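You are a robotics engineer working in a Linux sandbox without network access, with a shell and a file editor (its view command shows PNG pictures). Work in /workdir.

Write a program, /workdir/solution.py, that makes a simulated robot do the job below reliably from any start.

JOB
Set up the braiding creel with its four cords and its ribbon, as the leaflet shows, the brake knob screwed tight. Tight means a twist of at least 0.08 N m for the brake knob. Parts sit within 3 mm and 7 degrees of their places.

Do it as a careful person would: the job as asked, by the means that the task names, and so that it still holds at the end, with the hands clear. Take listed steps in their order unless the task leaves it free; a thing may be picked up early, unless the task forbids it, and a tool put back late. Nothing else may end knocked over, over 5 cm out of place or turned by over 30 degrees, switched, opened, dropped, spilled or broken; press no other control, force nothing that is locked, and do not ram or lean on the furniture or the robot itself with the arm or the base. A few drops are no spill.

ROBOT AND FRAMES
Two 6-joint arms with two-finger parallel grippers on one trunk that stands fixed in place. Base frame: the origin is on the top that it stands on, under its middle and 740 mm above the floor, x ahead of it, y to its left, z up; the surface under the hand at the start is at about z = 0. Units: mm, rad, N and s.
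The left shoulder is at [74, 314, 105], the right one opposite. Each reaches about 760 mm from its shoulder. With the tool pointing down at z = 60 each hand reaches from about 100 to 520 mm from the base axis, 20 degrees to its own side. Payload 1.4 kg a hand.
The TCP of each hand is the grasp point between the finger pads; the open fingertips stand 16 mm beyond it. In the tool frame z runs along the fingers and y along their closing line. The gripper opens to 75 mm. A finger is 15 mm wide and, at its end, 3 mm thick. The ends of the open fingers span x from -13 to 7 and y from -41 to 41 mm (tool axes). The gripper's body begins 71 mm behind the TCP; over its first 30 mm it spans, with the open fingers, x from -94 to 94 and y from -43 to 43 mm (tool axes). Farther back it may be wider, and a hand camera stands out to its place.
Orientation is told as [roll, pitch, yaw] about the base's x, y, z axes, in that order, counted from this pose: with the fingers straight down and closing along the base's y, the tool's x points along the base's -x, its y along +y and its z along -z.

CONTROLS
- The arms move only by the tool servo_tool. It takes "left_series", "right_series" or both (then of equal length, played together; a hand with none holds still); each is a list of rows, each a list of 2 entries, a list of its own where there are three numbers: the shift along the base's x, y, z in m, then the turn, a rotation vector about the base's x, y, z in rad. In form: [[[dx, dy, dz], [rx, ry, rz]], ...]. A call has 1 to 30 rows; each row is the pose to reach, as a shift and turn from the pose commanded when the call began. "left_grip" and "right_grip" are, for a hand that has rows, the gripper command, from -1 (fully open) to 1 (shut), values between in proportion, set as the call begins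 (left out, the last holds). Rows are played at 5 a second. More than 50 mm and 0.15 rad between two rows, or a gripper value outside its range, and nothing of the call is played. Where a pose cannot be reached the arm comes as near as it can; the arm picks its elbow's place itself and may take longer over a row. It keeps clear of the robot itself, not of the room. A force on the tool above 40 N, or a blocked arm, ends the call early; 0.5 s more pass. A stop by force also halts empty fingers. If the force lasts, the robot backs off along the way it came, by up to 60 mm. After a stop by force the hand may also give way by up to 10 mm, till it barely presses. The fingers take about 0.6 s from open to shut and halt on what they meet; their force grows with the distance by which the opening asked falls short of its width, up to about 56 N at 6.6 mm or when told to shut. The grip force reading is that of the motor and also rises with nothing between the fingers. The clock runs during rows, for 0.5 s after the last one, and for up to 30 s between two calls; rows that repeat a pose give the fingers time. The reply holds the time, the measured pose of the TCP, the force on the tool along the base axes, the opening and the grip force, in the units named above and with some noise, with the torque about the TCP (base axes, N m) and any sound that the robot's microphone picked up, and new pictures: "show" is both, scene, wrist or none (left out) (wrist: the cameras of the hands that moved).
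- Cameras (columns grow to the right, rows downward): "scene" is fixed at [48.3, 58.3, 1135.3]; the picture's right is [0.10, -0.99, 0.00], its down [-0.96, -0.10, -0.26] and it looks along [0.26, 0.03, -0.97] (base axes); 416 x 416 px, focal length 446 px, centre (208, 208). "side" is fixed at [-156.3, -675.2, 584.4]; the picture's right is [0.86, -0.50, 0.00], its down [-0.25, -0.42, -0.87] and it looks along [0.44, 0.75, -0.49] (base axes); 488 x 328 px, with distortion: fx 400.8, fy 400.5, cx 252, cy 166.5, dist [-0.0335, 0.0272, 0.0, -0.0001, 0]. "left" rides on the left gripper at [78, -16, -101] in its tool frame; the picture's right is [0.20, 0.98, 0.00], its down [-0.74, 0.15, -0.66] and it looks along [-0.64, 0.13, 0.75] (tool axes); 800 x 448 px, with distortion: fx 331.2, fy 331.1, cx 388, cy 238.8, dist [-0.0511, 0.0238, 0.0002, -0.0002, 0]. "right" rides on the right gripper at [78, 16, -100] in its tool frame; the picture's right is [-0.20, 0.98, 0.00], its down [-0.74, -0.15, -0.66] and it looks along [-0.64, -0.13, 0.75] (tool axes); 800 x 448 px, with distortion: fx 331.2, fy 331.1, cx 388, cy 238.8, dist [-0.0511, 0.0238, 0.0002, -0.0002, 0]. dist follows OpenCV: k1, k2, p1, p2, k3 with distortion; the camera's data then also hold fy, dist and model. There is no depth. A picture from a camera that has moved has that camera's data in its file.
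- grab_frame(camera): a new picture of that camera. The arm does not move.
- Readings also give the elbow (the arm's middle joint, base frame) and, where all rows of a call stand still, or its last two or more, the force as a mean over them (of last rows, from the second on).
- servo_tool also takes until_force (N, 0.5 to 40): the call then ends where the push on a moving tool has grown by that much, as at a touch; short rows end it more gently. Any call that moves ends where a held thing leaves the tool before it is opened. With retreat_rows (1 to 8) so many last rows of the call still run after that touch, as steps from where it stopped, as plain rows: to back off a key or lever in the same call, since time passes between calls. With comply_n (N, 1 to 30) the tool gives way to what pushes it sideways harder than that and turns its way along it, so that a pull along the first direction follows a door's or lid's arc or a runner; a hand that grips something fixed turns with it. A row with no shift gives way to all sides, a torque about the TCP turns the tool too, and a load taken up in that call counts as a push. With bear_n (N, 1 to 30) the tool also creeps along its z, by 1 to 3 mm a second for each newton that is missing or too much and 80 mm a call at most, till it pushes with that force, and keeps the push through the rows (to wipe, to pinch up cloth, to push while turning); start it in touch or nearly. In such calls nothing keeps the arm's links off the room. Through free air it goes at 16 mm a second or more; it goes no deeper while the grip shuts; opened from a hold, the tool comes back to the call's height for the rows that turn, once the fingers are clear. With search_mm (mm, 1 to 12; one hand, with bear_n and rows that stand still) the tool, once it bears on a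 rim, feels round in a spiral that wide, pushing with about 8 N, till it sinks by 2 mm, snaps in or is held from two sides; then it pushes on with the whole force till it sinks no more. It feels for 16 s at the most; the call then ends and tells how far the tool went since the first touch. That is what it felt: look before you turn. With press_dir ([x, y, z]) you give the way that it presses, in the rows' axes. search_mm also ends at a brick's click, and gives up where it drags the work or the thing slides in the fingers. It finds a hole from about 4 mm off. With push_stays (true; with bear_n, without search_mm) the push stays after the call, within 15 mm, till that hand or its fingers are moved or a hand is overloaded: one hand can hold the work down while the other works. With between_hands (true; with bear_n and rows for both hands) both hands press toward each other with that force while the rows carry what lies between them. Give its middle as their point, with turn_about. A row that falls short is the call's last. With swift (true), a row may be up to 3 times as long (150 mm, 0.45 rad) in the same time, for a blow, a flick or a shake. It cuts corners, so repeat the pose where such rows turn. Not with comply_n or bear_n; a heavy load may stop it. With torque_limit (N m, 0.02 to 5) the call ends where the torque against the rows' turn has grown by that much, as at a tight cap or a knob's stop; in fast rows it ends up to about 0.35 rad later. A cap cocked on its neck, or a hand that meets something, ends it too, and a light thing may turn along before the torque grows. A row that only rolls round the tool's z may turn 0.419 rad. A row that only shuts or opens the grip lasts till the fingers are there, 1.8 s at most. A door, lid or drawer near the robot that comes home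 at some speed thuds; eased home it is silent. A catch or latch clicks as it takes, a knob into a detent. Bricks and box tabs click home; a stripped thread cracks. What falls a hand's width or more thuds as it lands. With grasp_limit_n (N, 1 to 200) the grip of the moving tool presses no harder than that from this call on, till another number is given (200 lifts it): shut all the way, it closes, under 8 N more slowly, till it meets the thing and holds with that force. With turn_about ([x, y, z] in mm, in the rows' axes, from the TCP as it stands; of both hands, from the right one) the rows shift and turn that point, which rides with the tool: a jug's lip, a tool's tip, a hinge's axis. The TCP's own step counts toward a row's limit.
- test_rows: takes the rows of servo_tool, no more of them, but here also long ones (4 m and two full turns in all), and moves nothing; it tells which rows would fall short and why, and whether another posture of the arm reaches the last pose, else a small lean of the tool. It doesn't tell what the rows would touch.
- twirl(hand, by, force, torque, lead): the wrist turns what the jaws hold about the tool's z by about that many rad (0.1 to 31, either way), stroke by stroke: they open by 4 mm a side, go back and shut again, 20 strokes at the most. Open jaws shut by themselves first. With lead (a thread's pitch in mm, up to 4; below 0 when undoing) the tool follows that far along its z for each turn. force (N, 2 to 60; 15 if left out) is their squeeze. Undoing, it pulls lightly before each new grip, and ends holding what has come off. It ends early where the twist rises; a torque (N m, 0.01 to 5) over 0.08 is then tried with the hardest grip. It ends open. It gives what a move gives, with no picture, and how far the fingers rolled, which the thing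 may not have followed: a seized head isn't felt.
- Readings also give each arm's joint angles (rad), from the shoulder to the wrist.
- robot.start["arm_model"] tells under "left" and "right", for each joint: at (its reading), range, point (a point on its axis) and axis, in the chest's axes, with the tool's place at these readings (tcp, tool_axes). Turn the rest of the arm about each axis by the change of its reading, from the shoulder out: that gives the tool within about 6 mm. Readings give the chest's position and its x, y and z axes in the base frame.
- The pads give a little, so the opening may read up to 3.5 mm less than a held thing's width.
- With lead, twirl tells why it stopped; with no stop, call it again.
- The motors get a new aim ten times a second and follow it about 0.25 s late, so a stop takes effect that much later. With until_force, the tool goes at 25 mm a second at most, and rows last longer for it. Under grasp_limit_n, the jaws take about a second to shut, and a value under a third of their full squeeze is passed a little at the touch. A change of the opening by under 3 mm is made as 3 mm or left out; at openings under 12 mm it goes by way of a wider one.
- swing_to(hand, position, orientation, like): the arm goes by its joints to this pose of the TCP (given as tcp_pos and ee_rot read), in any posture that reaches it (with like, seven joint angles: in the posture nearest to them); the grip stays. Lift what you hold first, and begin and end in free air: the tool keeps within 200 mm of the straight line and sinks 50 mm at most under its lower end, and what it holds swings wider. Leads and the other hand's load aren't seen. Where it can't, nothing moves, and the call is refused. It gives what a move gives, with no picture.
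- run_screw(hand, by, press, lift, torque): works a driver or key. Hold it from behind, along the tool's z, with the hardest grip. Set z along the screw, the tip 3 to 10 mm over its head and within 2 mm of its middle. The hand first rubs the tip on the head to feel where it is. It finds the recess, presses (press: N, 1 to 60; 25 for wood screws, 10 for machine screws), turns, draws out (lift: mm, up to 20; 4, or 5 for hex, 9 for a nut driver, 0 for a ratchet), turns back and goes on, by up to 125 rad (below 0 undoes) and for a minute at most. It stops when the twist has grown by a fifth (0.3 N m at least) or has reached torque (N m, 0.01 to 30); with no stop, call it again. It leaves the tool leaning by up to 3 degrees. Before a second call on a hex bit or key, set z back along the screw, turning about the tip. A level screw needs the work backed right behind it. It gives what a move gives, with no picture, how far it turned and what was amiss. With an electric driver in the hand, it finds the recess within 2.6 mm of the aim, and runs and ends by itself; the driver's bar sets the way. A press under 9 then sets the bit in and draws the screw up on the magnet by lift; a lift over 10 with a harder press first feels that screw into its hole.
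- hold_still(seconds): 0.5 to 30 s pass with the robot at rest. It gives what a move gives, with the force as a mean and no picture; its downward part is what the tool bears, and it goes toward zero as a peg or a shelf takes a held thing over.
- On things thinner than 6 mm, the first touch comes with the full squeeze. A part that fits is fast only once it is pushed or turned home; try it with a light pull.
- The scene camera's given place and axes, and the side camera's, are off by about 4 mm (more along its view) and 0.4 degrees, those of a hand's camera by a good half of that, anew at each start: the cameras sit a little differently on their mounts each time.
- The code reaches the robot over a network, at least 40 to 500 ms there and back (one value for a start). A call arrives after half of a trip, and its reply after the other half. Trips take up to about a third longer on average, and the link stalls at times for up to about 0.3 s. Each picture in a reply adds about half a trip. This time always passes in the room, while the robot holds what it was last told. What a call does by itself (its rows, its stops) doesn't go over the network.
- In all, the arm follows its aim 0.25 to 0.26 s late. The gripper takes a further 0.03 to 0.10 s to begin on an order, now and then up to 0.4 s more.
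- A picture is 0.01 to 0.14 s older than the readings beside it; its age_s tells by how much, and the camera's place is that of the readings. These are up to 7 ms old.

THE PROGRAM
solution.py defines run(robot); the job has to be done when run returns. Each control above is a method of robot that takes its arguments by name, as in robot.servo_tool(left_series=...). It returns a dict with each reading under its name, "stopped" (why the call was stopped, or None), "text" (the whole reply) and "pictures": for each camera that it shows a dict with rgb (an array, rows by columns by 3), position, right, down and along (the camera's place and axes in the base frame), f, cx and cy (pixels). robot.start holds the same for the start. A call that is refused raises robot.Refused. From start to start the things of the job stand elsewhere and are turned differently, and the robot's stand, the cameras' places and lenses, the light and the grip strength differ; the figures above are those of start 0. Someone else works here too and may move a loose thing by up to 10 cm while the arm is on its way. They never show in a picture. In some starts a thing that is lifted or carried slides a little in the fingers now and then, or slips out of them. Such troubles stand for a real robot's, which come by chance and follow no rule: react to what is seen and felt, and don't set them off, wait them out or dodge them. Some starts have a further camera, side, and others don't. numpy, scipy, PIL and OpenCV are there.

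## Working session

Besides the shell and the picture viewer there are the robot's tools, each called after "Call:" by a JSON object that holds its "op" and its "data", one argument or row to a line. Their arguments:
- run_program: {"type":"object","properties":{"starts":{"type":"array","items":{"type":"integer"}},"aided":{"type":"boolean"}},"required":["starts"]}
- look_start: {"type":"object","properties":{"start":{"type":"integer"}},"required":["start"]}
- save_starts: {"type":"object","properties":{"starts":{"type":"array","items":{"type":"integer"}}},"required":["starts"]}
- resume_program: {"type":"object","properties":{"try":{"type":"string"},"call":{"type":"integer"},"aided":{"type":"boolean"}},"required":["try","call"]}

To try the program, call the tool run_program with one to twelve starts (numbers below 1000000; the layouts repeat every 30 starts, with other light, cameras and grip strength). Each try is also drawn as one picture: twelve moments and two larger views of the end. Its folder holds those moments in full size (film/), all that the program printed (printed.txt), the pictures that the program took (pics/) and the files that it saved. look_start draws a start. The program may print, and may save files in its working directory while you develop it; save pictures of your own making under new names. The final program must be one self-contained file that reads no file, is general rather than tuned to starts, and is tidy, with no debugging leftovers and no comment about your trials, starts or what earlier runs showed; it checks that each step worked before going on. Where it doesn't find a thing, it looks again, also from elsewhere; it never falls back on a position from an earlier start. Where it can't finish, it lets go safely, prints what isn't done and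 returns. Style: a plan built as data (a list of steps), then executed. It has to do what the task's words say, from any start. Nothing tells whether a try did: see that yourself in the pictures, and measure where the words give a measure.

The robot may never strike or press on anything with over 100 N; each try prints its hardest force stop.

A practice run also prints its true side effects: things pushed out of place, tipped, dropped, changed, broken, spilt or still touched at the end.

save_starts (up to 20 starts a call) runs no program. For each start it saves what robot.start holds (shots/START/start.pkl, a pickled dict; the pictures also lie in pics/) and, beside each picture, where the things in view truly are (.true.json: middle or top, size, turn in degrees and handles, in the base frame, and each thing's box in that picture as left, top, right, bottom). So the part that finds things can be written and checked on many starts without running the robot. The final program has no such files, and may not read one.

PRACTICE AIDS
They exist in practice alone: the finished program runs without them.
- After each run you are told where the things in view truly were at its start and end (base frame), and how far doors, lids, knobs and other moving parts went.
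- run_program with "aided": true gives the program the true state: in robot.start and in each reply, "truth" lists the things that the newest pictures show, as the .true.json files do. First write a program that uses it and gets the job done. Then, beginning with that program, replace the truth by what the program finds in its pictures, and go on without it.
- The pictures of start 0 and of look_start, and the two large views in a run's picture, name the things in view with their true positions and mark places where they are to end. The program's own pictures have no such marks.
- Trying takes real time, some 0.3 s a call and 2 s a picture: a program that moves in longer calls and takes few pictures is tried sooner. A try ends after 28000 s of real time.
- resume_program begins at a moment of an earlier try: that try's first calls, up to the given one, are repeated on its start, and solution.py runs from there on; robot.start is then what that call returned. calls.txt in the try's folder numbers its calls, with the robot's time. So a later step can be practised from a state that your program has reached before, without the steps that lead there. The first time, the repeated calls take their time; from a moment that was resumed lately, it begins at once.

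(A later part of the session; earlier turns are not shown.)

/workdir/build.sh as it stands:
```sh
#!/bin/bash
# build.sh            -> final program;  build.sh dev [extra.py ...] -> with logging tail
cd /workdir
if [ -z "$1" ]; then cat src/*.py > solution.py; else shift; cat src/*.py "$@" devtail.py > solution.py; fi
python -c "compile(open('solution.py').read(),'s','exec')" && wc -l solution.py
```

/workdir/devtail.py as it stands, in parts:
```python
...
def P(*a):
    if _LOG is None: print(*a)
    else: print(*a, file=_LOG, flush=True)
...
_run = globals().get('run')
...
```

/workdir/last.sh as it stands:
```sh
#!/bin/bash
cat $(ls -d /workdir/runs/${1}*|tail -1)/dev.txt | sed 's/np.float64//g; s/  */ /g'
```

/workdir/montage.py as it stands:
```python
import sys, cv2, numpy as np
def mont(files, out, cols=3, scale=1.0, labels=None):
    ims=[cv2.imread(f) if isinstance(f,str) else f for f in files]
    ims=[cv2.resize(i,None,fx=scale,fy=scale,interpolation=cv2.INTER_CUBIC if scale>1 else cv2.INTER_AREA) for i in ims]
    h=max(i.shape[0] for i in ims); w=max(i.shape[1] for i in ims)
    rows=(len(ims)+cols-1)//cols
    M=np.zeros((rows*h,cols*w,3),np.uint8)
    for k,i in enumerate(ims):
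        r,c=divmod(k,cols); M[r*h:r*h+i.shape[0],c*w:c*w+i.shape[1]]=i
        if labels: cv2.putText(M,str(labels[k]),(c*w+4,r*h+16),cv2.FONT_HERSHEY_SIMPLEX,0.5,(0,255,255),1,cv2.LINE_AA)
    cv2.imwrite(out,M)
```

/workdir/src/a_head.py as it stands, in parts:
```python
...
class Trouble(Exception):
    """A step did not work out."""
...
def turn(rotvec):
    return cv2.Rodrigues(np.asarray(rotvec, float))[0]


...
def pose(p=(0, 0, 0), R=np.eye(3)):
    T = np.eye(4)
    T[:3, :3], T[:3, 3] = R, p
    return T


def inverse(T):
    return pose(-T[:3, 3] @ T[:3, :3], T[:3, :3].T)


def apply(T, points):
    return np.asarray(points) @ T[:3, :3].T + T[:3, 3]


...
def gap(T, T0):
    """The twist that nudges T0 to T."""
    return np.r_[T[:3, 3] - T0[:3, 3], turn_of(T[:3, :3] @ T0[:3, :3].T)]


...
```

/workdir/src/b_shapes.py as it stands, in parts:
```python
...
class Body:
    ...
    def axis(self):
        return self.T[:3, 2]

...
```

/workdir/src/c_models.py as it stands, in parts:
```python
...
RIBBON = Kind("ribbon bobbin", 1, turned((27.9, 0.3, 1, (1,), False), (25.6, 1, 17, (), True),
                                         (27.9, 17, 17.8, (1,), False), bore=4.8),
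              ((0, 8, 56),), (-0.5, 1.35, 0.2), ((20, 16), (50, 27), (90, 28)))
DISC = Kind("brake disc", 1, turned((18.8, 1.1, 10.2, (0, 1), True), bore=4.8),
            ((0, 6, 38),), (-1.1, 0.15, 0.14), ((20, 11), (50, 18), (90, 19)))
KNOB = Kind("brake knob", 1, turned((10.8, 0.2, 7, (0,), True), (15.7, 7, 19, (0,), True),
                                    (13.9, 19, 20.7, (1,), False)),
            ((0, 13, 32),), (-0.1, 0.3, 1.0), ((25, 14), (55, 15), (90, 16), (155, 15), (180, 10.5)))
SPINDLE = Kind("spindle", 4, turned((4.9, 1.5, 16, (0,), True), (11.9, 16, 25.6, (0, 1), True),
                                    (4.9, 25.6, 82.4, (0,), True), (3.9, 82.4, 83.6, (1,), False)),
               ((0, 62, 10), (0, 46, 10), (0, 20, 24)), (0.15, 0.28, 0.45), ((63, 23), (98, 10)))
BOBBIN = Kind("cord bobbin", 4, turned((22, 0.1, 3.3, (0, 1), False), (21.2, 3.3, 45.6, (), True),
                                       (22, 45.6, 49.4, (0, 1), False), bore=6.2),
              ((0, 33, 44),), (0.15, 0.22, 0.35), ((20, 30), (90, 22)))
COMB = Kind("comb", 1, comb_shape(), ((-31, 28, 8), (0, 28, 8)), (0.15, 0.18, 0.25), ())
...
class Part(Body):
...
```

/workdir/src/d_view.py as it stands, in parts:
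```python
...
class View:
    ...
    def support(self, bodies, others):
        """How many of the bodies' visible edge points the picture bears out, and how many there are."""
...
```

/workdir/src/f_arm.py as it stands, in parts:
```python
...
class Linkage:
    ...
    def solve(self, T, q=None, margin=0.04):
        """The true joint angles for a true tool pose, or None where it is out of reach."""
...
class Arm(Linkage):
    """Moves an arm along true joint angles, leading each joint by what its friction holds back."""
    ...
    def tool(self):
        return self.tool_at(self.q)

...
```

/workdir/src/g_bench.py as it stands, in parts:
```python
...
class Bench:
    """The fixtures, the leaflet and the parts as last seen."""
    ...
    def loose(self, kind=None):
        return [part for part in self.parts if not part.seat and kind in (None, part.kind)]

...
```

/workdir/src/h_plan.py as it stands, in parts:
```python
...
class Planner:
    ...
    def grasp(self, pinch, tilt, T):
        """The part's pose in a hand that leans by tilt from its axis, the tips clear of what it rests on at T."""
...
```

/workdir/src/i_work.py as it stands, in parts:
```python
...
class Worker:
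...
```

```bash
cd /workdir && cat > xc.py <<'EOF'

HT={'spindle':84,'comb':54,'cord bobbin':50,'ribbon bobbin':18,'brake disc':11,'brake knob':21}
TK={'creel spindle':SPINDLE,'guide comb':COMB,'cord bobbin':BOBBIN,'ribbon bobbin':RIBBON,'brake disc':DISC,'brake knob':KNOB}
K3=np.repeat([1,1e3],3)
def truth_parts(robot,T=None):
    t=[t for t in robot.start['truth'] if t['name']=='creel base'][0]; S=inverse(pose([*t['centre'][:2],0],turn(np.radians(t['yaw'])*Z))); out=[]
    for t in T or robot.start['truth']:
        if t['name'] in TK:
            k=TK[t['name']]; p=Part(k,S@pose(t['centre'],turn(np.radians(t['yaw'])*Z))@pose(-HT[k.name]/2*Z)); p.t=t; out.append(p)
    return out
def showc(c):
    f=lambda T:np.degrees(c.arm.solve(T@inverse(c.grasp),margin=-1)[5]).round()
    return '%s %s t%d p%d r%d/%d c%.1f %s>%s%s'%(c.part.kind.name,c.arm.side[0].upper(),np.degrees(np.arctan2(-c.grasp[0,2],-c.grasp[2,2])).round(),c.width,f(c.source),f(c.goal),c.cost,c.source[:3,3].round().astype(int),c.goal[:3,3].round().astype(int),' seat' if c.seat else '')
def instrument(robot):
    global plan_next
    n=lambda:'#%d'%(len(robot.log)-1)
    def tr(part):
        if not robot.truth: return ''
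        c=[p for p in truth_parts(robot,robot.truth) if p.kind is part.kind]
        if not c: return ''
        p=min(c,key=lambda p:np.linalg.norm(p.middle-part.middle)); return 'err %s tilt %s/%.0f'%((apply(part.T,HT[part.kind.name]/2*Z)-apply(p.T,HT[p.kind.name]/2*Z)).round(1),p.t['tilt'],np.degrees(np.arccos(np.clip(part.axis[2],-1,1))))
    p0=Arm.picture
    def picture(s):
        v=p0(s); v.T0=v.T; v.n=len(robot.log)-1; return v
    Arm.picture=picture
    l0=Bench.look
    def look(s,arm):
        v=l0(s,arm); P(' look',arm.side[0],n(),'' if v.placed else 'UNPLACED',(gap(v.T,v.T0)*K3).round(1),'%.0f/%d'%tuple(v.support(s.fixtures,s.bodies)),('held %.0f/%d '%tuple(v.support([arm.held],s.bodies))+str(arm.held.p.round(1))+tr(arm.held)) if arm.held else ''); return v
    Bench.look=look
    c0=Bench.locate
    def locate(s,part,*a,**k):
        T=part.T; r=c0(s,part,*a,**k); P('  locate',part.kind.name,'%.2f'%r,(gap(part.T,T)*K3).round(1),part.p.round(1),tr(part)); return r
    Bench.locate=locate
    def state(arm,t):
        r=arm.reply; h=arm.side; P('    ',n(),t,'F',r[h+'_contact_force'],'M',r[h+'_moment'],'w',r[h+'_width'],r[h+'_finger_force'],'' if not arm.held else (arm.tool@arm.grasp)[:3,3].round(1))
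    g0=Arm.go
    def go(s,T,*a,**k):
        g0(s,T,*a,**k); state(s,'miss %s'%(gap(s.tool,T)*K3).round(1))
    Arm.go=go
    r0=Arm.grip
    def grip(s,*a,**k): r0(s,*a,**k); state(s,'grip')
    Arm.grip=grip
    w0=Worker.sweep
    def sweep(s,arm,*a,**k): r=w0(s,arm,*a,**k); state(arm,'sweep %.1f'%r); return r
    Worker.sweep=sweep
    n0=plan_next
    def plan_next(*a):
        t=_time.process_time(); c=n0(*a); P('=====',n(),showc(c),'%.0fs'%(_time.process_time()-t)); return c
    s0=Worker.survey
    def survey(s):
        t=_time.process_time(); s0(s); P('===== survey',n(),'%.0fs'%(_time.process_time()-t),'leaflet',s.bench.leaflet.p.round())
        for p in s.bench.loose(): P('   found',p.kind.name,p.p.round(1),p.flat,tr(p))
    Worker.survey=survey
    t0=Trouble.__init__
    def tinit(s,*a): t0(s,*a); P('===== TROUBLE',n(),*a)
    Trouble.__init__=tinit
    return state
def main(robot):
    instrument(robot); _run(robot)
EOF
./build.sh dev xc.py; cat replay.py
```

```text
1746 solution.py
import glob,pickle,cv2,numpy as np,os,sys
from montage import mont
class Refused(Exception): pass
class End(BaseException): pass
def rundir(run): return sorted(glob.glob(f'/workdir/runs/{run}*'))[-1]
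class Replay:
    Refused=Refused
    def __init__(s,run,stop=None):
        s.dir=rundir(run); s.L=pickle.load(open(s.dir+'/log.pkl','rb')); s.i=0; s.stop=stop; s.files={}
        for cam in ('left','right','scene','side'):
            F=sorted(glob.glob(f'{s.dir}/pics/*_{cam}.png'),key=lambda f:int(os.path.basename(f).split('_')[0]))
            I=[i for i,l in enumerate(s.L) if isinstance(l[2],dict) and cam in l[2].get('pictures',{})]
            if len(F)!=len(I): print('pictures',cam,len(F),len(I))
            s.files.update({(i,cam):f for i,f in zip(I,F)})
        s.start=s.get(0)
    def get(s,i):
        r=s.L[i][2]
        if isinstance(r,str): raise Refused(r)
        r=dict(r); r['pictures']={k:{**p,'rgb':cv2.imread(s.files[i,k])[...,::-1].copy()} for k,p in r.get('pictures',{}).items()}
        return r
    def __getattr__(s,name):
        def call(**kw):
            s.i+=1
            if s.i>=len(s.L) or (s.stop and s.i>s.stop): raise End()
            if s.L[s.i][0]!=name or s.L[s.i][1].get('show')!=kw.get('show'): print('DIVERGED at',s.i,s.L[s.i][0],name); raise End()
            return s.get(s.i)
        return call
def load(files):
    G={'OFFLINE':1}
    for f in files: exec(compile(open(f).read(),f,'exec'),G)
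    return G
def play(G,run,stop=None):
    R=G['_R']=Replay(run,stop)
    try: G['run'](R)
    except End: pass
    return R
def draw(view,bodies,others=(),k=1,box=None,gamma=.7,label=None):
    im=np.clip(getattr(view,'raw',view.rgb),0,255); im=(255*(im/255)**gamma).astype(np.uint8)[...,::-1]
    x0,y0,x1,y1=[int(v) for v in box] if box is not None else (0,0,*view.size)
    x0=max(x0,0);y0=max(y0,0)
    im=cv2.resize(np.ascontiguousarray(im[y0:y1,x0:x1]),None,fx=k,fy=k,interpolation=cv2.INTER_CUBIC)
    for i,b in enumerate(bodies):
        _,uv,_=view.outline(b,others)
        for u in (uv-[x0,y0]+.5)*k-.5: cv2.circle(im,tuple((u*16).round().astype(int)),12 if k>1.5 else 6,[(0,255,0),(255,0,255),(0,255,255),(255,255,0)][i%4],-1,cv2.LINE_AA,4)
    if label is not None: cv2.putText(im,str(label),(4,16),0,.5,(0,255,255),1,cv2.LINE_AA)
    return im
def keepraw(G):
    V=G['View']; i0=V.__init__
    def init(s,p): i0(s,p); s.raw=p['rgb']; s.n=G['_R'].i if '_R' in G else 0
    V.__init__=init
```

Call:
{"op": "run_program", "data": {
  "starts": [0],
  "aided": true
}}

```text
start 0: the program ran to its end; ended at 908 s after 430 calls; force stops 0; side effects: none; picture: runs/024_start0/film.png
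truly, at the start (base frame, mm): creel base middle [390.0, 160.0, 61.0], turned 0.0 degrees; creel spindle middle [448.0, 512.0, 51.0], turned -178.0 degrees; cord bobbin middle [518.0, 498.0, 34.0], turned 35.0 degrees; creel spindle middle [513.0, 261.0, 51.0], turned 5.0 degrees; cord bobbin middle [319.0, 451.0, 34.0], turned 63.0 degrees; creel spindle middle [531.0, 390.0, 51.0], turned 6.0 degrees; cord bobbin middle [252.0, 353.0, 34.0], turned -113.0 degrees; creel spindle middle [500.0, 300.0, 52.0], turned -90.0 degrees; cord bobbin middle [352.0, 329.0, 34.0], turned -115.0 degrees; ribbon bobbin middle [377.0, -237.0, 18.0], turned 137.0 degrees; brake disc middle [343.0, -316.0, 15.0], turned -96.0 degrees; guide comb middle [460.0, -175.0, 36.0], turned -90.0 degrees; brake knob middle [526.0, -189.0, 20.0], turned 92.0 degrees; napkin middle [325.0, 663.0, 19.0], its own corners [[330.0, 776.0, 1.0], [367.0, 684.0, 1.0], [285.0, 569.0, 1.0], [240.0, 722.0, 1.0]], 33% lying open; blue work board middle [390.0, 100.0, 13.0], turned -90.0 degrees
truly, at the end (base frame, mm): creel base middle [390.0, 161.0, 61.0], turned 0.0 degrees; creel spindle middle [502.0, 149.0, 59.0], turned 138.0 degrees; cord bobbin middle [502.0, 148.0, 68.0], turned -35.0 degrees; creel spindle middle [277.0, 148.0, 59.0], turned -14.0 degrees; cord bobbin middle [457.0, 201.0, 68.0], turned 18.0 degrees; creel spindle middle [456.0, 201.0, 59.0], turned -27.0 degrees; cord bobbin middle [324.0, 201.0, 68.0], turned -146.0 degrees; creel spindle middle [323.0, 201.0, 59.0], turned -117.0 degrees; cord bobbin middle [276.0, 149.0, 68.0], turned -170.0 degrees; ribbon bobbin middle [390.0, 176.0, 82.0], turned -146.0 degrees; brake disc middle [389.0, 176.0, 97.0], turned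 -1.0 degrees; guide comb middle [390.0, 108.0, 60.0], turned 0.0 degrees; brake knob middle [390.0, 176.0, 113.0], turned 140.0 degrees; napkin middle [325.0, 663.0, 19.0], its own corners [[330.0, 776.0, 1.0], [367.0, 684.0, 1.0], [285.0, 569.0, 1.0], [240.0, 722.0, 1.0]], 33% lying open
The creel is set up.
```

View /workdir/runs/024_start0/film.png

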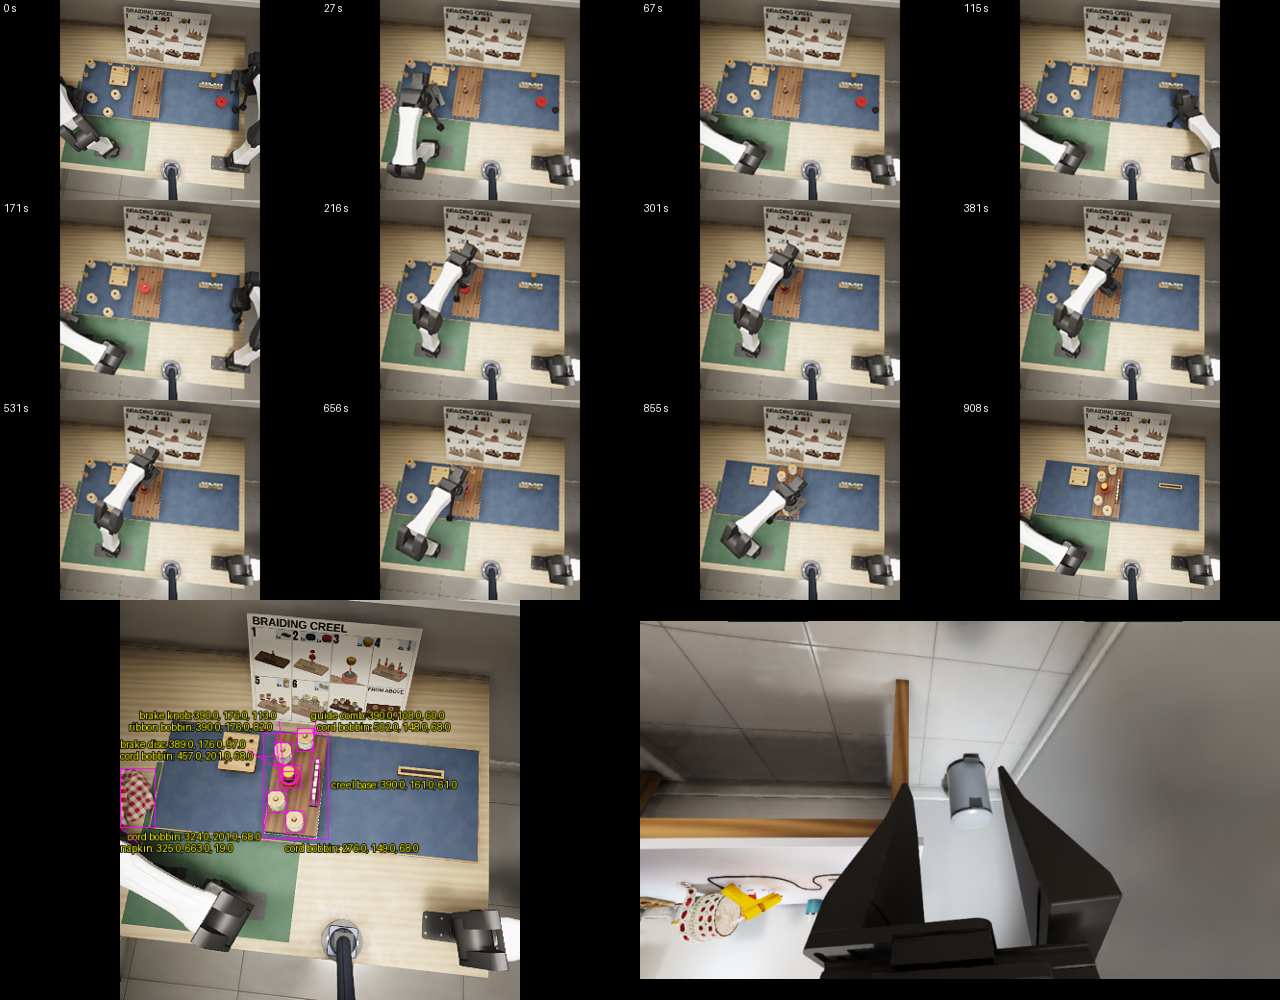

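```bash
cd /workdir && tar czf bak/src_024.tgz src xc.py && ./last.sh 024 | grep -E "=====|found|cpu|UNPL|servo|swing" ; ./last.sh 024 | wc
```

```text
===== survey #33 31s leaflet [187. -62. -0.]
 found comb [ 70. -334. 9.2] True err [0. 1. 0.2] tilt 0/0
 found ribbon bobbin [ -12.8 -396.1 9.4] True err [0.2 0.9 0.4] tilt 0/0
 found brake knob [ 136. -348.3 9. ] True err [ 0. 0.7 -0.5] tilt 0/0
 found brake disc [ -46.4 -475.3 9.2] True err [ 0.6 0.7 -0.3] tilt 0/0
 found cord bobbin [-37.3 168.4 9.3] True err [ 0.7 -0.6 0.3] tilt 0/0
 found cord bobbin [128.2 337.2 9. ] True err [ 0.2 -0.8 0. ] tilt 0/0
 found cord bobbin [-70.7 290. 9.7] True err [ 0.3 -1. 0.7] tilt 0/0
 found cord bobbin [-134.7 191.6 9. ] True err [ 3.3 -1.5 0. ] tilt 0/0
 found spindle [141.2 229.7 9. ] True err [ 0.2 -0.3 -0. ] tilt 0/0
 found spindle [123.3 101.3 8.9] True err [ 0.3 0.3 -0.1] tilt 0/0
 found spindle [110.8 140.3 9.4] True err [ 0.8 0.3 -0.6] tilt 0/0
 found spindle [ 58.3 350.8 9.3] True err [ 0.3 -1.3 0.3] tilt 0/0
===== #33 ribbon bobbin R t42 p56 r30/-6 c2.4 [ -13 -396 9]>[ 0 15 73] seat 2s
===== #68 brake disc R t0 p38 r2/1 c3.9 [ -46 -475 9]>[-125 -205 9] 7s
===== #84 brake disc L t8 p38 r1/6 c0.6 [-124 -207 9]>[ 0 15 91] seat 0s
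===== #108 brake knob R t16 p32 r2/-5 c2.8 [ 136 -348 9]>[ -5 -160 9] 2s
===== #129 brake knob L t8 p32 r-1/-8 c0.1 [ -6 -163 9]>[ 0 15 102] seat 0s
===== #225 spindle L t16 p10 r3/4 c0.2 [ 58 351 9]>[112 -12 17] seat 1s
===== #244 spindle L t16 p10 r5/-1 c0.2 [141 230 9]>[66 40 17] seat 1s
===== #268 spindle L t16 p10 r10/5 c0.2 [111 140 9]>[-66 40 17] seat 1s
===== #292 spindle L t16 p10 r-5/5 c0.2 [123 101 9]>[-112 -12 17] seat 0s
===== #313 cord bobbin L t24 p44 r3/-26 c0.4 [128 337 9]>[112 -12 43] seat 1s
===== #340 cord bobbin L t16 p44 r-3/-1 c0.2 [-71 290 10]>[66 40 43] seat 0s
===== #364 cord bobbin L t8 p44 r1/5 c0.0 [-135 192 9]>[-66 40 43] seat 0s
===== #383 cord bobbin L t8 p44 r3/-9 c0.0 [-37 168 9]>[-112 -12 43] seat 0s
===== #402 comb L t42 p8 r-39/35 c1.9 [ 70 -334 9]>[ 0 -52 33] seat 0s
cpu 70 s, 430 calls
    459    8200   39458
```

```bash
cd /workdir && ./last.sh 024 | awk '/===== #33 rib/,/===== #68/' | cut -c1-170; ./last.sh 024 | awk '/===== #129/,/===== #225/' | cut -c1-150 | tail -22;  ./last.sh 024 | awk '/===== #402/,/cpu/' | cut -c1-170
```

```text
===== #33 ribbon bobbin R t42 p56 r30/-6 c2.4 [ -13 -396 9]>[ 0 15 73] seat 2s
 look r #35 [ 1.3 -1.7 -1.6 -11.2 5.3 -3.2] 205/223 
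 locate ribbon bobbin 0.88 [-1.8 1.4 0.5 0.4 1. 0.1] [ -14.6 -394.7 9.9] err [-1.6 2.3 0.9] tilt 0/0
 #36 miss [ 2.7 -1.1 0.1 3.5 -3.7 -1.7] F [1.7, -0.3, -0.8] M [-0.01, -0.03, 0.01] w 72.0 0.0 
 #37 miss [ 1.3 -0.6 -0.4 -0.6 -1.8 -4.9] F [1.2, 0.2, -0.3] M [-0.01, 0.02, 0.06] w 72.0 0.1 
 #38 miss [ 0.3 -0.5 -0. 2.3 -1.2 1. ] F [-0.7, -0.4, 0.9] M [0.03, 0.0, -0.03] w 72.0 0.0 
 look r #39 [ 0.4 0.1 -0.6 -6.5 0.1 -1.1] 151/180 
 locate ribbon bobbin 0.81 [-0.5 1. -0. 0.1 1. -0.7] [ -15.1 -393.7 9.9] err [-2.1 3.3 0.9] tilt 0/0
 #40 miss [ 1.1 -0.9 -0.5 -3.6 2.2 0.6] F [-0.7, 1.4, 3.5] M [-0.11, 0.09, -0.08] w 72.0 0.3 
 #41 miss [ 1.7 -0.8 0.7 1.5 -7.1 -4. ] F [1.2, -0.2, 0.0] M [0.03, -0.03, 0.02] w 72.0 0.1 
 #42 miss [ 1.4 -0.9 0.7 1.3 -4.3 -1.9] F [-0.2, -0.2, -0.4] M [-0.01, -0.03, -0.01] w 72.0 0.1 
 #43 miss [ 1.4 -1.9 1. -2. -5.1 -6.7] F [-0.3, 1.0, 0.8] M [0.02, -0.03, 0.0] w 72.0 0.1 
 #44 grip F [0.7, -0.5, -0.4] M [0.0, 0.02, 0.03] w 55.0 27.8 
 look r #45 [ 0.1 0.4 -0.4 0.6 -0.1 -0.1] 143/172 
 locate ribbon bobbin 0.84 [-2.7 0.8 0.5 -0.4 0.2 -0.3] [ -17.8 -393. 10.4] err [-4.8 5. 1.4] tilt 0/0
 look r #48 [ 5. -6.5 -1.7 -6.1 -23.3 -7.9] 313/402 held 131/157 [ 9.6 11.1 138.9]err [-0.8 -2.1 -1.1] tilt 3/3
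 locate ribbon bobbin 0.79 [-0.2 -0.5 0.1 -3.4 0.1 -0.1] [ 9.4 10.6 139. ] err [-1. -2.5 -1. ] tilt 3/3
 locate ribbon bobbin 0.85 [ 4.2 4.9 -0.6 1.2 -5.9 0. ] [ 13.8 16. 138.3] err [ 3.4 2.8 -1.7] tilt 3/3
 #49 miss [ 1.5 -3. -0.6 -3.6 1.7 -1.2] F [-0.2, -0.7, -0.5] M [-0.02, 0.0, -0.02] w 55.0 27.2 [ 1.4 11.9 120.4]
 #50 miss [ 1.9 -2.9 4.5 2. -2.3 -6.1] F [1.7, 1.2, 0.4] M [-0.01, 0.0, 0.02] w 55.0 27.4 [ 2. 12.1 120.5]
 look r #51 [ -1.8 -1. -0.9 -11. -6.4 1.5] 409/492 held 128/158 [ 0.2 11.1 119.1]err [-2.9 -2.8 0.1] tilt 1/1
 locate ribbon bobbin 0.80 [-0.7 -0.3 0.1 -3.2 0.6 -0. ] [ -0.3 11.3 119.1] err [-3.4 -2.6 0.1] tilt 1/1
 locate ribbon bobbin 0.84 [ 4.2 4.5 -0.9 -0.4 -6.8 0.1] [ 4.6 16.2 118.1] err [ 1.4 2.2 -0.9] tilt 1/1
 #52 miss [ 2. 0.8 4.8 9.3 -12.6 -2.4] F [-0.8, -1.0, -0.3] M [-0.02, 0.0, 0.05] w 55.0 27.8 [ 2.2 15.9 120.9]
 #53 miss [ 1.1 0.1 2.9 10.1 -7.6 0.4] F [-0.1, -0.1, -0.6] M [0.01, -0.03, -0.03] w 55.0 27.9 [ 1.3 15.2 119. ]
 #54 miss [ 0.9 -0.4 2. -1.8 -3.6 -1.7] F [-2.0, -2.7, -1.4] M [0.01, -0.03, 0.02] w 55.0 27.5 [ 1. 14.6 118. ]
 #55 miss [ 1.5 2.3 8.8 25.1 -12.9 -0.7] F [2.6, 2.9, 2.9] M [-0.01, 0.0, 0.01] w 55.0 28.1 [ 1.7 17.6 113. ]
 look r #56 [ 0.1 0.3 0.8 -3.4 -5.3 -1.2] 398/496 held 125/160 [ 2.2 17.8 113.8]err [-3. -3.4 -0.2] tilt 1/2
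 locate ribbon bobbin 0.82 [ 4.6 4.9 0.1 -2.5 0. -0. ] [ 6.8 22.7 113.1] err [ 1.6 1.5 -0.9] tilt 1/2
 #58 miss [ 1.2 -0.1 -2.1 1.7 -2.1 0.7] F [1.6, 1.2, 0.4] M [0.02, -0.04, 0.01] w 55.0 27.6 [ 1.2 14.9 118.9]
 #59 miss [ 1.2 -0.4 0.4 2.3 -3.9 -3.2] F [2.6, 3.3, 0.7] M [-0.05, 0.02, 0.02] w 55.0 27.7 [ 1.3 14.6 116.5]
 look r #60 [-0.3 1.1 -0.3 -3.7 -1. -0.9] 431/521 held 120/145 [ 1.1 15.3 115.4]err [ 1. 2.3 -0.6] tilt 0/0
 locate ribbon bobbin 0.80 [ 0. 0. -0. -0.2 0.2 -0. ] [ 1.1 15.3 115.4] err [ 1.1 2.3 -0.6] tilt 0/0
 locate ribbon bobbin 0.78 [ 0.2 -0.2 0. -1.5 -1.5 0.1] [ 1.3 15. 115.4] err [ 1.2 2.1 -0.6] tilt 0/0
 #61 miss [ 1. 0.6 -0.9 0.7 0.1 0.1] F [1.7, 0.2, 0.5] M [0.0, -0.04, -0.01] w 55.0 27.8 [ 1. 15.6 115.1]
 #62 miss [ 1.7 0.7 0. 0.1 -4.5 -1.5] F [1.4, 1.1, 0.7] M [0.0, -0.02, 0.0] w 55.0 27.3 [ 1.8 15.7 116. ]
 #63 miss [ 0.4 0.6 -0.1 2.4 1.5 -0.4] F [1.0, 1.9, 0.4] M [-0.01, 0.0, 0.0] w 55.0 27.2 [ 0.4 15.7 115.9]
 #64 miss [ 1.1 0.4 -2.1 0.1 -3.8 -1.3] F [2.1, 1.9, -0.3] M [-0.02, 0.02, -0.01] w 55.0 27.9 [ 1.2 15.4 101.9]
 #65 miss [ 0.4 1.9 2.2 7.3 -2.8 3. ] F [2.2, 2.9, 0.6] M [-0.03, 0.03, 0.0] w 55.0 27.9 [ 0.4 17. 73.8]
 #66 grip F [1.7, 2.2, 1.1] M [-0.01, -0.01, 0.01] w 72.0 0.1 [ 1. 16.9 73.6]
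 look r #68 [-1. 0.1 1. -4.6 -4.2 -2.4] 365/454 
===== #68 brake disc R t0 p38 r2/1 c3.9 [ -46 -475 9]>[-125 -205 9] 7s
 #201 grip F [1.5, -1.3, -0.4] M [0.0, 0.02, -0.02] w 31.6 22.9 
 #202 sweep 0.0 F [-3.4, 1.2, 0.0] M [0.05, -0.09, 0.05] w 31.6 22.0 
 #203 sweep -1.7 F [2.6, -1.3, 0.7] M [0.06, 0.19, 0.02] w 31.6 22.1 
 #204 grip F [1.6, -1.0, 0.2] M [-0.03, -0.04, 0.02] w 48.4 0.2 
 #206 sweep 1.7 F [2.2, -0.3, 0.2] M [-0.05, -0.06, -0.05] w 48.4 0.1 
 #207 grip F [1.8, -2.0, -0.1] M [-0.01, -0.03, 0.01] w 31.2 21.9 
 #208 sweep 0.0 F [-1.7, 0.3, -0.3] M [0.15, -0.11, 0.01] w 31.2 22.4 
 #209 sweep -1.7 F [2.2, -0.3, 0.6] M [-0.09, 0.07, 0.03] w 31.2 21.6 
 #210 grip F [1.9, -1.3, -0.4] M [-0.04, -0.03, 0.01] w 48.2 0.0 
 look l #211 [-0.4 1. -0.4 -1.5 -1.9 2.1] 456/499 
 #213 sweep 1.7 F [0.3, -0.6, 0.3] M [-0.03, -0.03, 0.0] w 48.2 0.1 
 #214 grip F [2.2, -1.1, -0.3] M [-0.01, 0.11, -0.02] w 31.6 21.6 
 #215 sweep 0.0 F [-2.1, 1.6, 0.6] M [-0.06, 0.06, 0.06] w 31.6 22.4 
 #216 sweep -1.7 F [3.8, -0.6, -0.1] M [-0.01, 0.14, 0.03] w 31.6 21.5 
 #217 grip F [0.6, -0.5, 1.3] M [-0.04, -0.01, 0.02] w 47.6 0.0 
 #219 sweep 1.7 F [1.6, -0.6, 0.6] M [-0.02, 0.01, -0.01] w 47.6 0.0 
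 #220 grip F [0.8, -1.7, -0.7] M [-0.03, -0.03, -0.02] w 31.6 21.2 
 #221 sweep 0.0 F [-4.0, 0.5, 0.5] M [0.1, -0.09, 0.12] w 31.6 21.3 
 #222 sweep -1.7 F [1.5, -0.8, 0.7] M [-0.01, -0.03, 0.33] w 31.6 21.6 
 #223 grip F [1.1, -1.1, 0.4] M [-0.02, 0.01, 0.03] w 47.6 0.1 
 look l #225 [ 0.2 0.9 0.3 -1.2 -2.3 0.6] 488/527 
===== #225 spindle L t16 p10 r3/4 c0.2 [ 58 351 9]>[112 -12 17] seat 1s
===== #402 comb L t42 p8 r-39/35 c1.9 [ 70 -334 9]>[ 0 -52 33] seat 0s
 look l #404 [-2.5 1.3 1.9 3. -1.9 0.6] 310/340 
 locate comb 0.57 [-0. -0.3 -0.1 0.7 -1. -2.6] [ 70. -334.3 9. ] err [-0. 0.7 0. ] tilt 0/0
 #405 miss [ 2.1 -0.8 3.7 -7.2 -7.4 5.2] F [-3.7, 2.8, -2.3] M [0.01, 0.0, 0.07] w 24.6 0.1 
 #406 miss [ -3.5 4.1 -11.8 25.1 28.9 3.8] F [1.4, -0.8, 0.0] M [0.04, -0.01, 0.04] w 24.6 0.0 
 #407 miss [ 2.7 -0.7 5.7 -13.4 -16.2 4.1] F [2.1, -1.0, -0.9] M [0.03, 0.03, 0.0] w 24.6 0.1 
 #408 miss [ 2. -0. 3.1 -4.5 -1.4 2.5] F [4.0, -2.5, 0.2] M [0.04, 0.02, 0.01] w 24.6 0.1 
 look l #409 [-0.9 0.4 0. 0.7 2. -3.2] 275/324 
 locate comb 0.56 [ 1.5 -0.6 -0.5 -1.3 -0.2 21.3] [ 71.5 -334.8 8.5] err [ 1.5 0.2 -0.5] tilt 0/0
 #410 miss [ 1.5 -0.3 0.2 -6.6 -3.1 -2.4] F [2.7, -2.6, 1.1] M [0.0, 0.02, 0.01] w 24.6 0.1 
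 #411 miss [ 0.3 1.8 -0.8 0.4 3.2 0.6] F [-0.7, 1.8, -0.7] M [-0.03, -0.02, 0.0] w 24.6 0.0 
 #412 miss [ 1.8 -0.8 4.8 -8.3 -6.5 -0.9] F [-3.0, 2.1, -1.2] M [-0.06, -0.03, -0.05] w 24.6 0.0 
 #413 miss [ 1.7 -0.6 4. -4.4 -3.6 -0.7] F [0.2, -0.1, 0.1] M [0.0, 0.0, 0.02] w 24.6 0.0 
 #414 grip F [-2.2, 1.3, 1.6] M [-0.01, -0.01, -0.15] w 7.2 46.1 
 look l #415 [ 0.1 0.3 1.3 2.1 -1.7 2.2] 332/370 
 locate comb 0.62 [-0.2 0.3 0. -0.1 0.4 2.2] [ 71.3 -334.5 8.5] err [ 1.3 0.5 -0.5] tilt 1/0
 look l #418 [ 0.5 0.9 -0.4 2. 1.7 -8.3] 310/440 held 33/92 [ 0.5 -54.1 56.8]err [ 0.8 0.9 -1.2] tilt 1/1
 locate comb 0.78 [-0.2 -1. 0.5 -7.8 0.8 -6.6] [ 0.3 -55.1 57.3] err [ 0.6 0.1 -0.7] tilt 1/1
 locate comb 0.80 [ -1.3 -1.2 -0. -26.2 25.8 -2.5] [ -0.8 -55.3 56.8] err [ 0.2 0.4 -1.2] tilt 1/3
 #419 miss [-0.3 0.6 0.5 -3.2 1.7 1.2] F [1.4, -0.4, 0.7] M [0.01, 0.08, -0.03] w 7.2 45.6 [ -0.3 -51.4 55.5]
 #420 miss [-0.2 0.5 -1. 4.3 7.4 2.2] F [1.1, 0.4, 0.6] M [-0.01, 0.08, -0.01] w 7.2 45.4 [ -0.5 -51.2 48.7]
 look l #421 [ 1.1 0.2 0.5 -1.4 2.4 3. ] 300/430 held 73/89 [ 0.4 -50.7 48.7]err [ 0.7 -0.7 -0.3] tilt 1/1
 locate comb 0.81 [ 0.1 -0.9 0.4 -8.9 0.3 -5.2] [ 0.7 -50.6 48.6] err [ 0.9 -0.6 -0.4] tilt 1/1
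 locate comb 0.82 [ 0.5 -1.3 0.8 -26.9 -5.9 -7.4] [ 1.1 -50.9 49. ] err [ 1.2 -0.4 0. ] tilt 1/1
 #422 miss [-0.1 0.7 -0.5 2. 3.6 3.1] F [1.4, -1.0, -0.2] M [-0.02, 0.07, -0.03] w 7.2 45.9 [ -0.2 -51.1 49.4]
 #423 miss [ 0.9 0.2 0.2 -2.4 -3.3 0.6] F [-0.7, -0.2, 0.8] M [0.03, 0.01, 0.05] w 7.2 45.7 [ 1. -51.8 38.3]
 #424 miss [ 0.2 -0.5 1. -2.1 -3.7 0. ] F [-1.5, 0.5, 4.0] M [0.05, 0.14, -0.01] w 7.2 45.4 [ 0.3 -52.6 32.7]
 #425 grip F [0.4, 0.5, 0.2] M [0.0, -0.01, 0.01] w 24.4 0.1 [ 1.2 -52.7 30. ]
 look l #427 [-0.2 0.1 -0.5 0.1 -2.2 -2.4] 302/434 
 #428 grip F [-0.6, 0.4, -0.4] M [0.02, 0.01, 0.02] w 24.4 0.0 
cpu 70 s, 430 calls
```

Call:
{"op": "run_program", "data": {
  "starts": [31,32],
  "aided": true
}}

```text
start 31: the program ran to its end; ended at 2842 s after 976 calls; force stops 0; side effects: none; picture: runs/025_start31/film.png
truly, at the start (base frame, mm): creel base middle [340.0, 160.0, 61.0], turned 0.0 degrees; creel spindle middle [380.0, 360.0, 52.0], turned -90.0 degrees; cord bobbin middle [412.0, 479.0, 34.0], turned 107.0 degrees; creel spindle middle [379.0, 268.0, 51.0], turned -69.0 degrees; cord bobbin middle [204.0, 355.0, 34.0], turned 113.0 degrees; creel spindle middle [481.0, 446.0, 51.0], turned 150.0 degrees; cord bobbin middle [278.0, 449.0, 34.0], turned -174.0 degrees; creel spindle middle [360.0, 42.0, 51.0], turned 120.0 degrees; cord bobbin middle [295.0, 300.0, 34.0], turned -90.0 degrees; ribbon bobbin middle [452.0, -292.0, 18.0], turned -42.0 degrees; brake disc middle [242.0, -262.0, 15.0], turned 12.0 degrees; guide comb middle [410.0, -175.0, 36.0], turned -90.0 degrees; brake knob middle [303.0, -311.0, 20.0], turned -46.0 degrees; napkin middle [275.0, 663.0, 19.0], its own corners [[280.0, 776.0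, 1.0], [317.0, 684.0, 1.0], [235.0, 569.0, 1.0], [190.0, 722.0, 1.0]], 33% lying open; blue work board middle [340.0, 100.0, 13.0], turned -90.0 degrees; leaflet middle [622.0, 85.0, 133.0], turned -87.0 degrees
truly, at the end (base frame, mm): creel base middle [341.0, 168.0, 61.0], turned -1.0 degrees; creel spindle middle [453.0, 153.0, 59.0], turned -122.0 degrees; cord bobbin middle [435.0, 204.0, 55.0], turned 45.0 degrees; creel spindle middle [382.0, 252.0, 30.0], turned -52.0 degrees; cord bobbin middle [204.0, 355.0, 34.0], turned 113.0 degrees; creel spindle middle [626.0, 385.0, 10.0], turned -47.0 degrees; cord bobbin middle [270.0, 213.0, 58.0], turned 80.0 degrees; creel spindle middle [266.0, 366.0, 19.0], turned -85.0 degrees; cord bobbin middle [454.0, 152.0, 68.0], turned -114.0 degrees; ribbon bobbin middle [341.0, 182.0, 82.0], turned -24.0 degrees; brake disc middle [342.0, 183.0, 97.0], turned 76.0 degrees; guide comb middle [410.0, -175.0, 36.0], turned -90.0 degrees; brake knob middle [342.0, 183.0, 113.0], turned 28.0 degrees; napkin middle [275.0, 663.0, 19.0], its own corners [[280.0, 776.0, 1.0], [317.0, 684.0, 1.0], [235.0, 569.0, 1.0], [190.0, 722.0, 1.0]], 33% lying open
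the ribbon bobbin on the post: the ribbon bobbin is not where it was
the four cord bobbins on the spindles: the cord bobbin does not sit in its place
the four cord bobbins on the spindles: the cord bobbin does not sit in its place
the four cord bobbins on the spindles: the cord bobbin does not sit in its place
the four cord bobbins on the spindles: the cord bobbin does not sit in its place
the four cord bobbins on the spindles: the cord bobbin does not sit in its place
the four cord bobbins on the spindles: the cord bobbin does not sit in its place
the four cord bobbins on the spindles: the cord bobbin does not sit in its place
the four cord bobbins on the spindles: the cord bobbin does not sit in its place
the four cord bobbins on the spindles: the cord bobbin does not sit in its place
the four cord bobbins on the spindles: the cord bobbin does not sit in its place
Not done: the four cord bobbins on the spindles; the comb in its slot

start 32: the program ran to its end; ended at 970 s after 416 calls; force stops 0; side effects: none; picture: runs/025_start32/film.png
truly, at the start (base frame, mm): creel base middle [340.0, 160.0, 61.0], turned 0.0 degrees; creel spindle middle [380.0, 360.0, 52.0], turned -90.0 degrees; cord bobbin middle [486.0, 447.0, 34.0], turned 88.0 degrees; creel spindle middle [427.0, 267.0, 51.0], turned 160.0 degrees; cord bobbin middle [262.0, 453.0, 34.0], turned 43.0 degrees; creel spindle middle [482.0, 358.0, 51.0], turned -170.0 degrees; cord bobbin middle [300.0, 385.0, 34.0], turned -90.0 degrees; creel spindle middle [384.0, 261.0, 51.0], turned -16.0 degrees; cord bobbin middle [267.0, 321.0, 34.0], turned -100.0 degrees; ribbon bobbin middle [252.0, -155.0, 18.0], turned 77.0 degrees; brake disc middle [456.0, -263.0, 15.0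], turned 85.0 degrees; guide comb middle [410.0, -175.0, 36.0], turned -90.0 degrees; brake knob middle [359.0, -135.0, 20.0], turned -34.0 degrees; napkin middle [275.0, 663.0, 19.0], its own corners [[280.0, 776.0, 1.0], [317.0, 684.0, 1.0], [235.0, 569.0, 1.0], [190.0, 722.0, 1.0]], 33% lying open; blue work board middle [340.0, 100.0, 13.0], turned -90.0 degrees; leaflet middle [622.0, 87.0, 133.0], turned -91.0 degrees
truly, at the end (base frame, mm): creel base middle [340.0, 161.0, 61.0], turned 0.0 degrees; creel spindle middle [406.0, 201.0, 59.0], turned -120.0 degrees; cord bobbin middle [227.0, 148.0, 68.0], turned 29.0 degrees; creel spindle middle [452.0, 149.0, 59.0], turned 151.0 degrees; cord bobbin middle [407.0, 200.0, 68.0], turned -13.0 degrees; creel spindle middle [274.0, 200.0, 59.0], turned 144.0 degrees; cord bobbin middle [452.0, 148.0, 68.0], turned -123.0 degrees; creel spindle middle [228.0, 149.0, 59.0], turned -61.0 degrees; cord bobbin middle [274.0, 201.0, 68.0], turned -141.0 degrees; ribbon bobbin middle [340.0, 175.0, 82.0], turned 99.0 degrees; brake disc middle [340.0, 176.0, 97.0], turned -144.0 degrees; guide comb middle [340.0, 108.0, 60.0], turned 0.0 degrees; brake knob middle [340.0, 176.0, 113.0], turned 19.0 degrees; napkin middle [275.0, 663.0, 19.0], its own corners [[280.0, 776.0, 1.0], [317.0, 684.0, 1.0], [235.0, 569.0, 1.0], [190.0, 722.0, 1.0]], 33% lying open; blue work board middle [340.0, 100.0, 13.0], turned -90.0 degrees
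The creel is set up.
```

```bash
cd /workdir && ./last.sh 025_start31 | grep -E "=====|cpu|UNPL|servo|swing" | cut -c1-150 | head -40;  ./last.sh 025_start32 | grep -E "=====|cpu|UNPL|servo|swing" | cut -c1-150
```

```text
===== survey #33 27s leaflet [186. -79. -0.]
===== #33 ribbon bobbin R t32 p56 r-48/-1 c1.5 [ 112 -451 9]>[ 0 15 73] seat 1s
===== TROUBLE #35 the ribbon bobbin is not where it was
===== survey #65 28s leaflet [186. -79. -0.]
===== #65 ribbon bobbin R t32 p56 r-40/-1 c1.4 [ 50 -435 9]>[ 0 15 73] seat 1s
===== #87 brake disc R t0 p38 r1/3 c3.7 [ -98 -421 9]>[ -65 -205 9] 7s
===== #102 brake disc L t8 p38 r-1/-6 c0.6 [ -65 -207 9]>[ 0 15 91] seat 0s
===== #126 brake knob R t0 p32 r-2/3 c2.8 [ -37 -471 9]>[ -65 -205 9] 1s
===== #141 brake knob L t8 p32 r-1/-6 c0.0 [ -64 -206 9]>[ 0 15 102] seat 0s
===== #236 spindle L t8 p10 r2/6 c0.1 [ 41 200 9]>[112 -12 17] seat 1s
===== #259 spindle L t8 p10 r-3/1 c0.0 [ 39 107 9]>[66 40 17] seat 0s
===== #280 spindle L t8 p10 r-3/-5 c0.0 [ 20 -117 9]>[-66 40 17] seat 0s
===== #300 spindle L t16 p10 r-1/-3 c0.2 [141 286 9]>[-112 -12 17] seat 0s
===== #322 cord bobbin L t16 p44 r0/6 c0.2 [-45 140 9]>[112 -12 43] seat 1s
===== #343 cord bobbin L t8 p44 r1/1 c0.1 [ 72 319 9]>[66 40 43] seat 0s
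 #344 servo_tool: heard: thud None
 #347 servo_tool: heard: thud, thud None
 look l #370 UNPLACED [0. 0. 0. 0. 0. 0.] 155/363 
===== TROUBLE #372 the cord bobbin does not sit in its place
===== survey #406 33s leaflet [187. -81. -1.]
===== #406 cord bobbin L t8 p44 r4/-5 c0.0 [-62 289 9]>[-66 40 43] seat 1s
 look l #432 UNPLACED [0. 0. 0. 0. 0. 0.] 252/514 
===== TROUBLE #432 the cord bobbin does not sit in its place
 look r #464 UNPLACED [0. 0. 0. 0. 0. 0.] 0/0 
 look l #468 UNPLACED [0. 0. 0. 0. 0. 0.] 213/471 
 look l #470 UNPLACED [0. 0. 0. 0. 0. 0.] 248/562 
 look r #473 UNPLACED [0. 0. 0. 0. 0. 0.] 206/551 
===== survey #481 40s leaflet [186. -81. -1.]
===== #481 cord bobbin L t8 p44 r-1/-5 c0.0 [-64 43 33]>[-66 40 43] seat 1s
 look l #483 UNPLACED [0. 0. 0. 0. 0. 0.] 153/415 
 look l #486 UNPLACED [0. 0. 0. 0. 0. 0.] 121/374 
 look l #489 UNPLACED [0. 0. 0. 0. 0. 0.] 143/410 
 look l #505 UNPLACED [0. 0. 0. 0. 0. 0.] 140/357 
===== TROUBLE #505 the cord bobbin does not sit in its place
 look r #539 UNPLACED [0. 0. 0. 0. 0. 0.] 0/0 
 look l #541 UNPLACED [0. 0. 0. 0. 0. 0.] 200/466 
 look l #545 UNPLACED [0. 0. 0. 0. 0. 0.] 166/368 
 look l #547 UNPLACED [0. 0. 0. 0. 0. 0.] 263/478 
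===== survey #560 48s leaflet [187. -81. -1.]
===== #560 cord bobbin L t8 p44 r-11/-6 c0.1 [-63 49 33]>[-66 40 43] seat 1s
===== survey #33 27s leaflet [186. -72. -0.]
===== #33 ribbon bobbin L t16 p56 r9/-5 c0.4 [ -88 -314 9]>[ 0 15 73] seat 1s
===== #59 brake disc R t0 p38 r3/2 c3.8 [ 116 -422 9]>[ -5 -160 9] 6s
===== #76 brake disc L t8 p38 r3/-5 c0.6 [ -5 -161 9]>[ 0 15 91] seat 0s
===== #106 brake knob R t16 p32 r21/2 c2.5 [ 19 -294 9]>[ -5 -160 9] 1s
===== #122 brake knob L t8 p32 r4/-5 c0.0 [ -6 -162 9]>[ 0 15 102] seat 0s
===== #218 spindle L t8 p10 r-1/6 c0.0 [ 87 107 9]>[112 -12 17] seat 1s
===== #237 spindle L t8 p10 r4/1 c0.0 [ 40 200 9]>[66 40 17] seat 0s
===== #259 spindle L t8 p10 r7/-4 c0.0 [142 198 9]>[-66 40 17] seat 0s
===== #281 spindle L t0 p10 r7/-1 c0.0 [ 44 101 9]>[-112 -12 17] seat 0s
===== #300 cord bobbin L t16 p44 r-3/7 c0.2 [-40 224 9]>[112 -12 43] seat 1s
===== #323 cord bobbin L t8 p44 r3/1 c0.0 [-78 293 9]>[66 40 43] seat 0s
===== #342 cord bobbin L t8 p44 r4/-4 c0.0 [-73 160 9]>[-66 40 43] seat 0s
===== #364 cord bobbin L t8 p44 r-5/-2 c0.0 [146 287 9]>[-112 -12 43] seat 0s
===== #386 comb L t32 p8 r-36/42 c1.1 [ 70 -334 9]>[ 0 -52 33] seat 0s
cpu 58 s, 416 calls
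```

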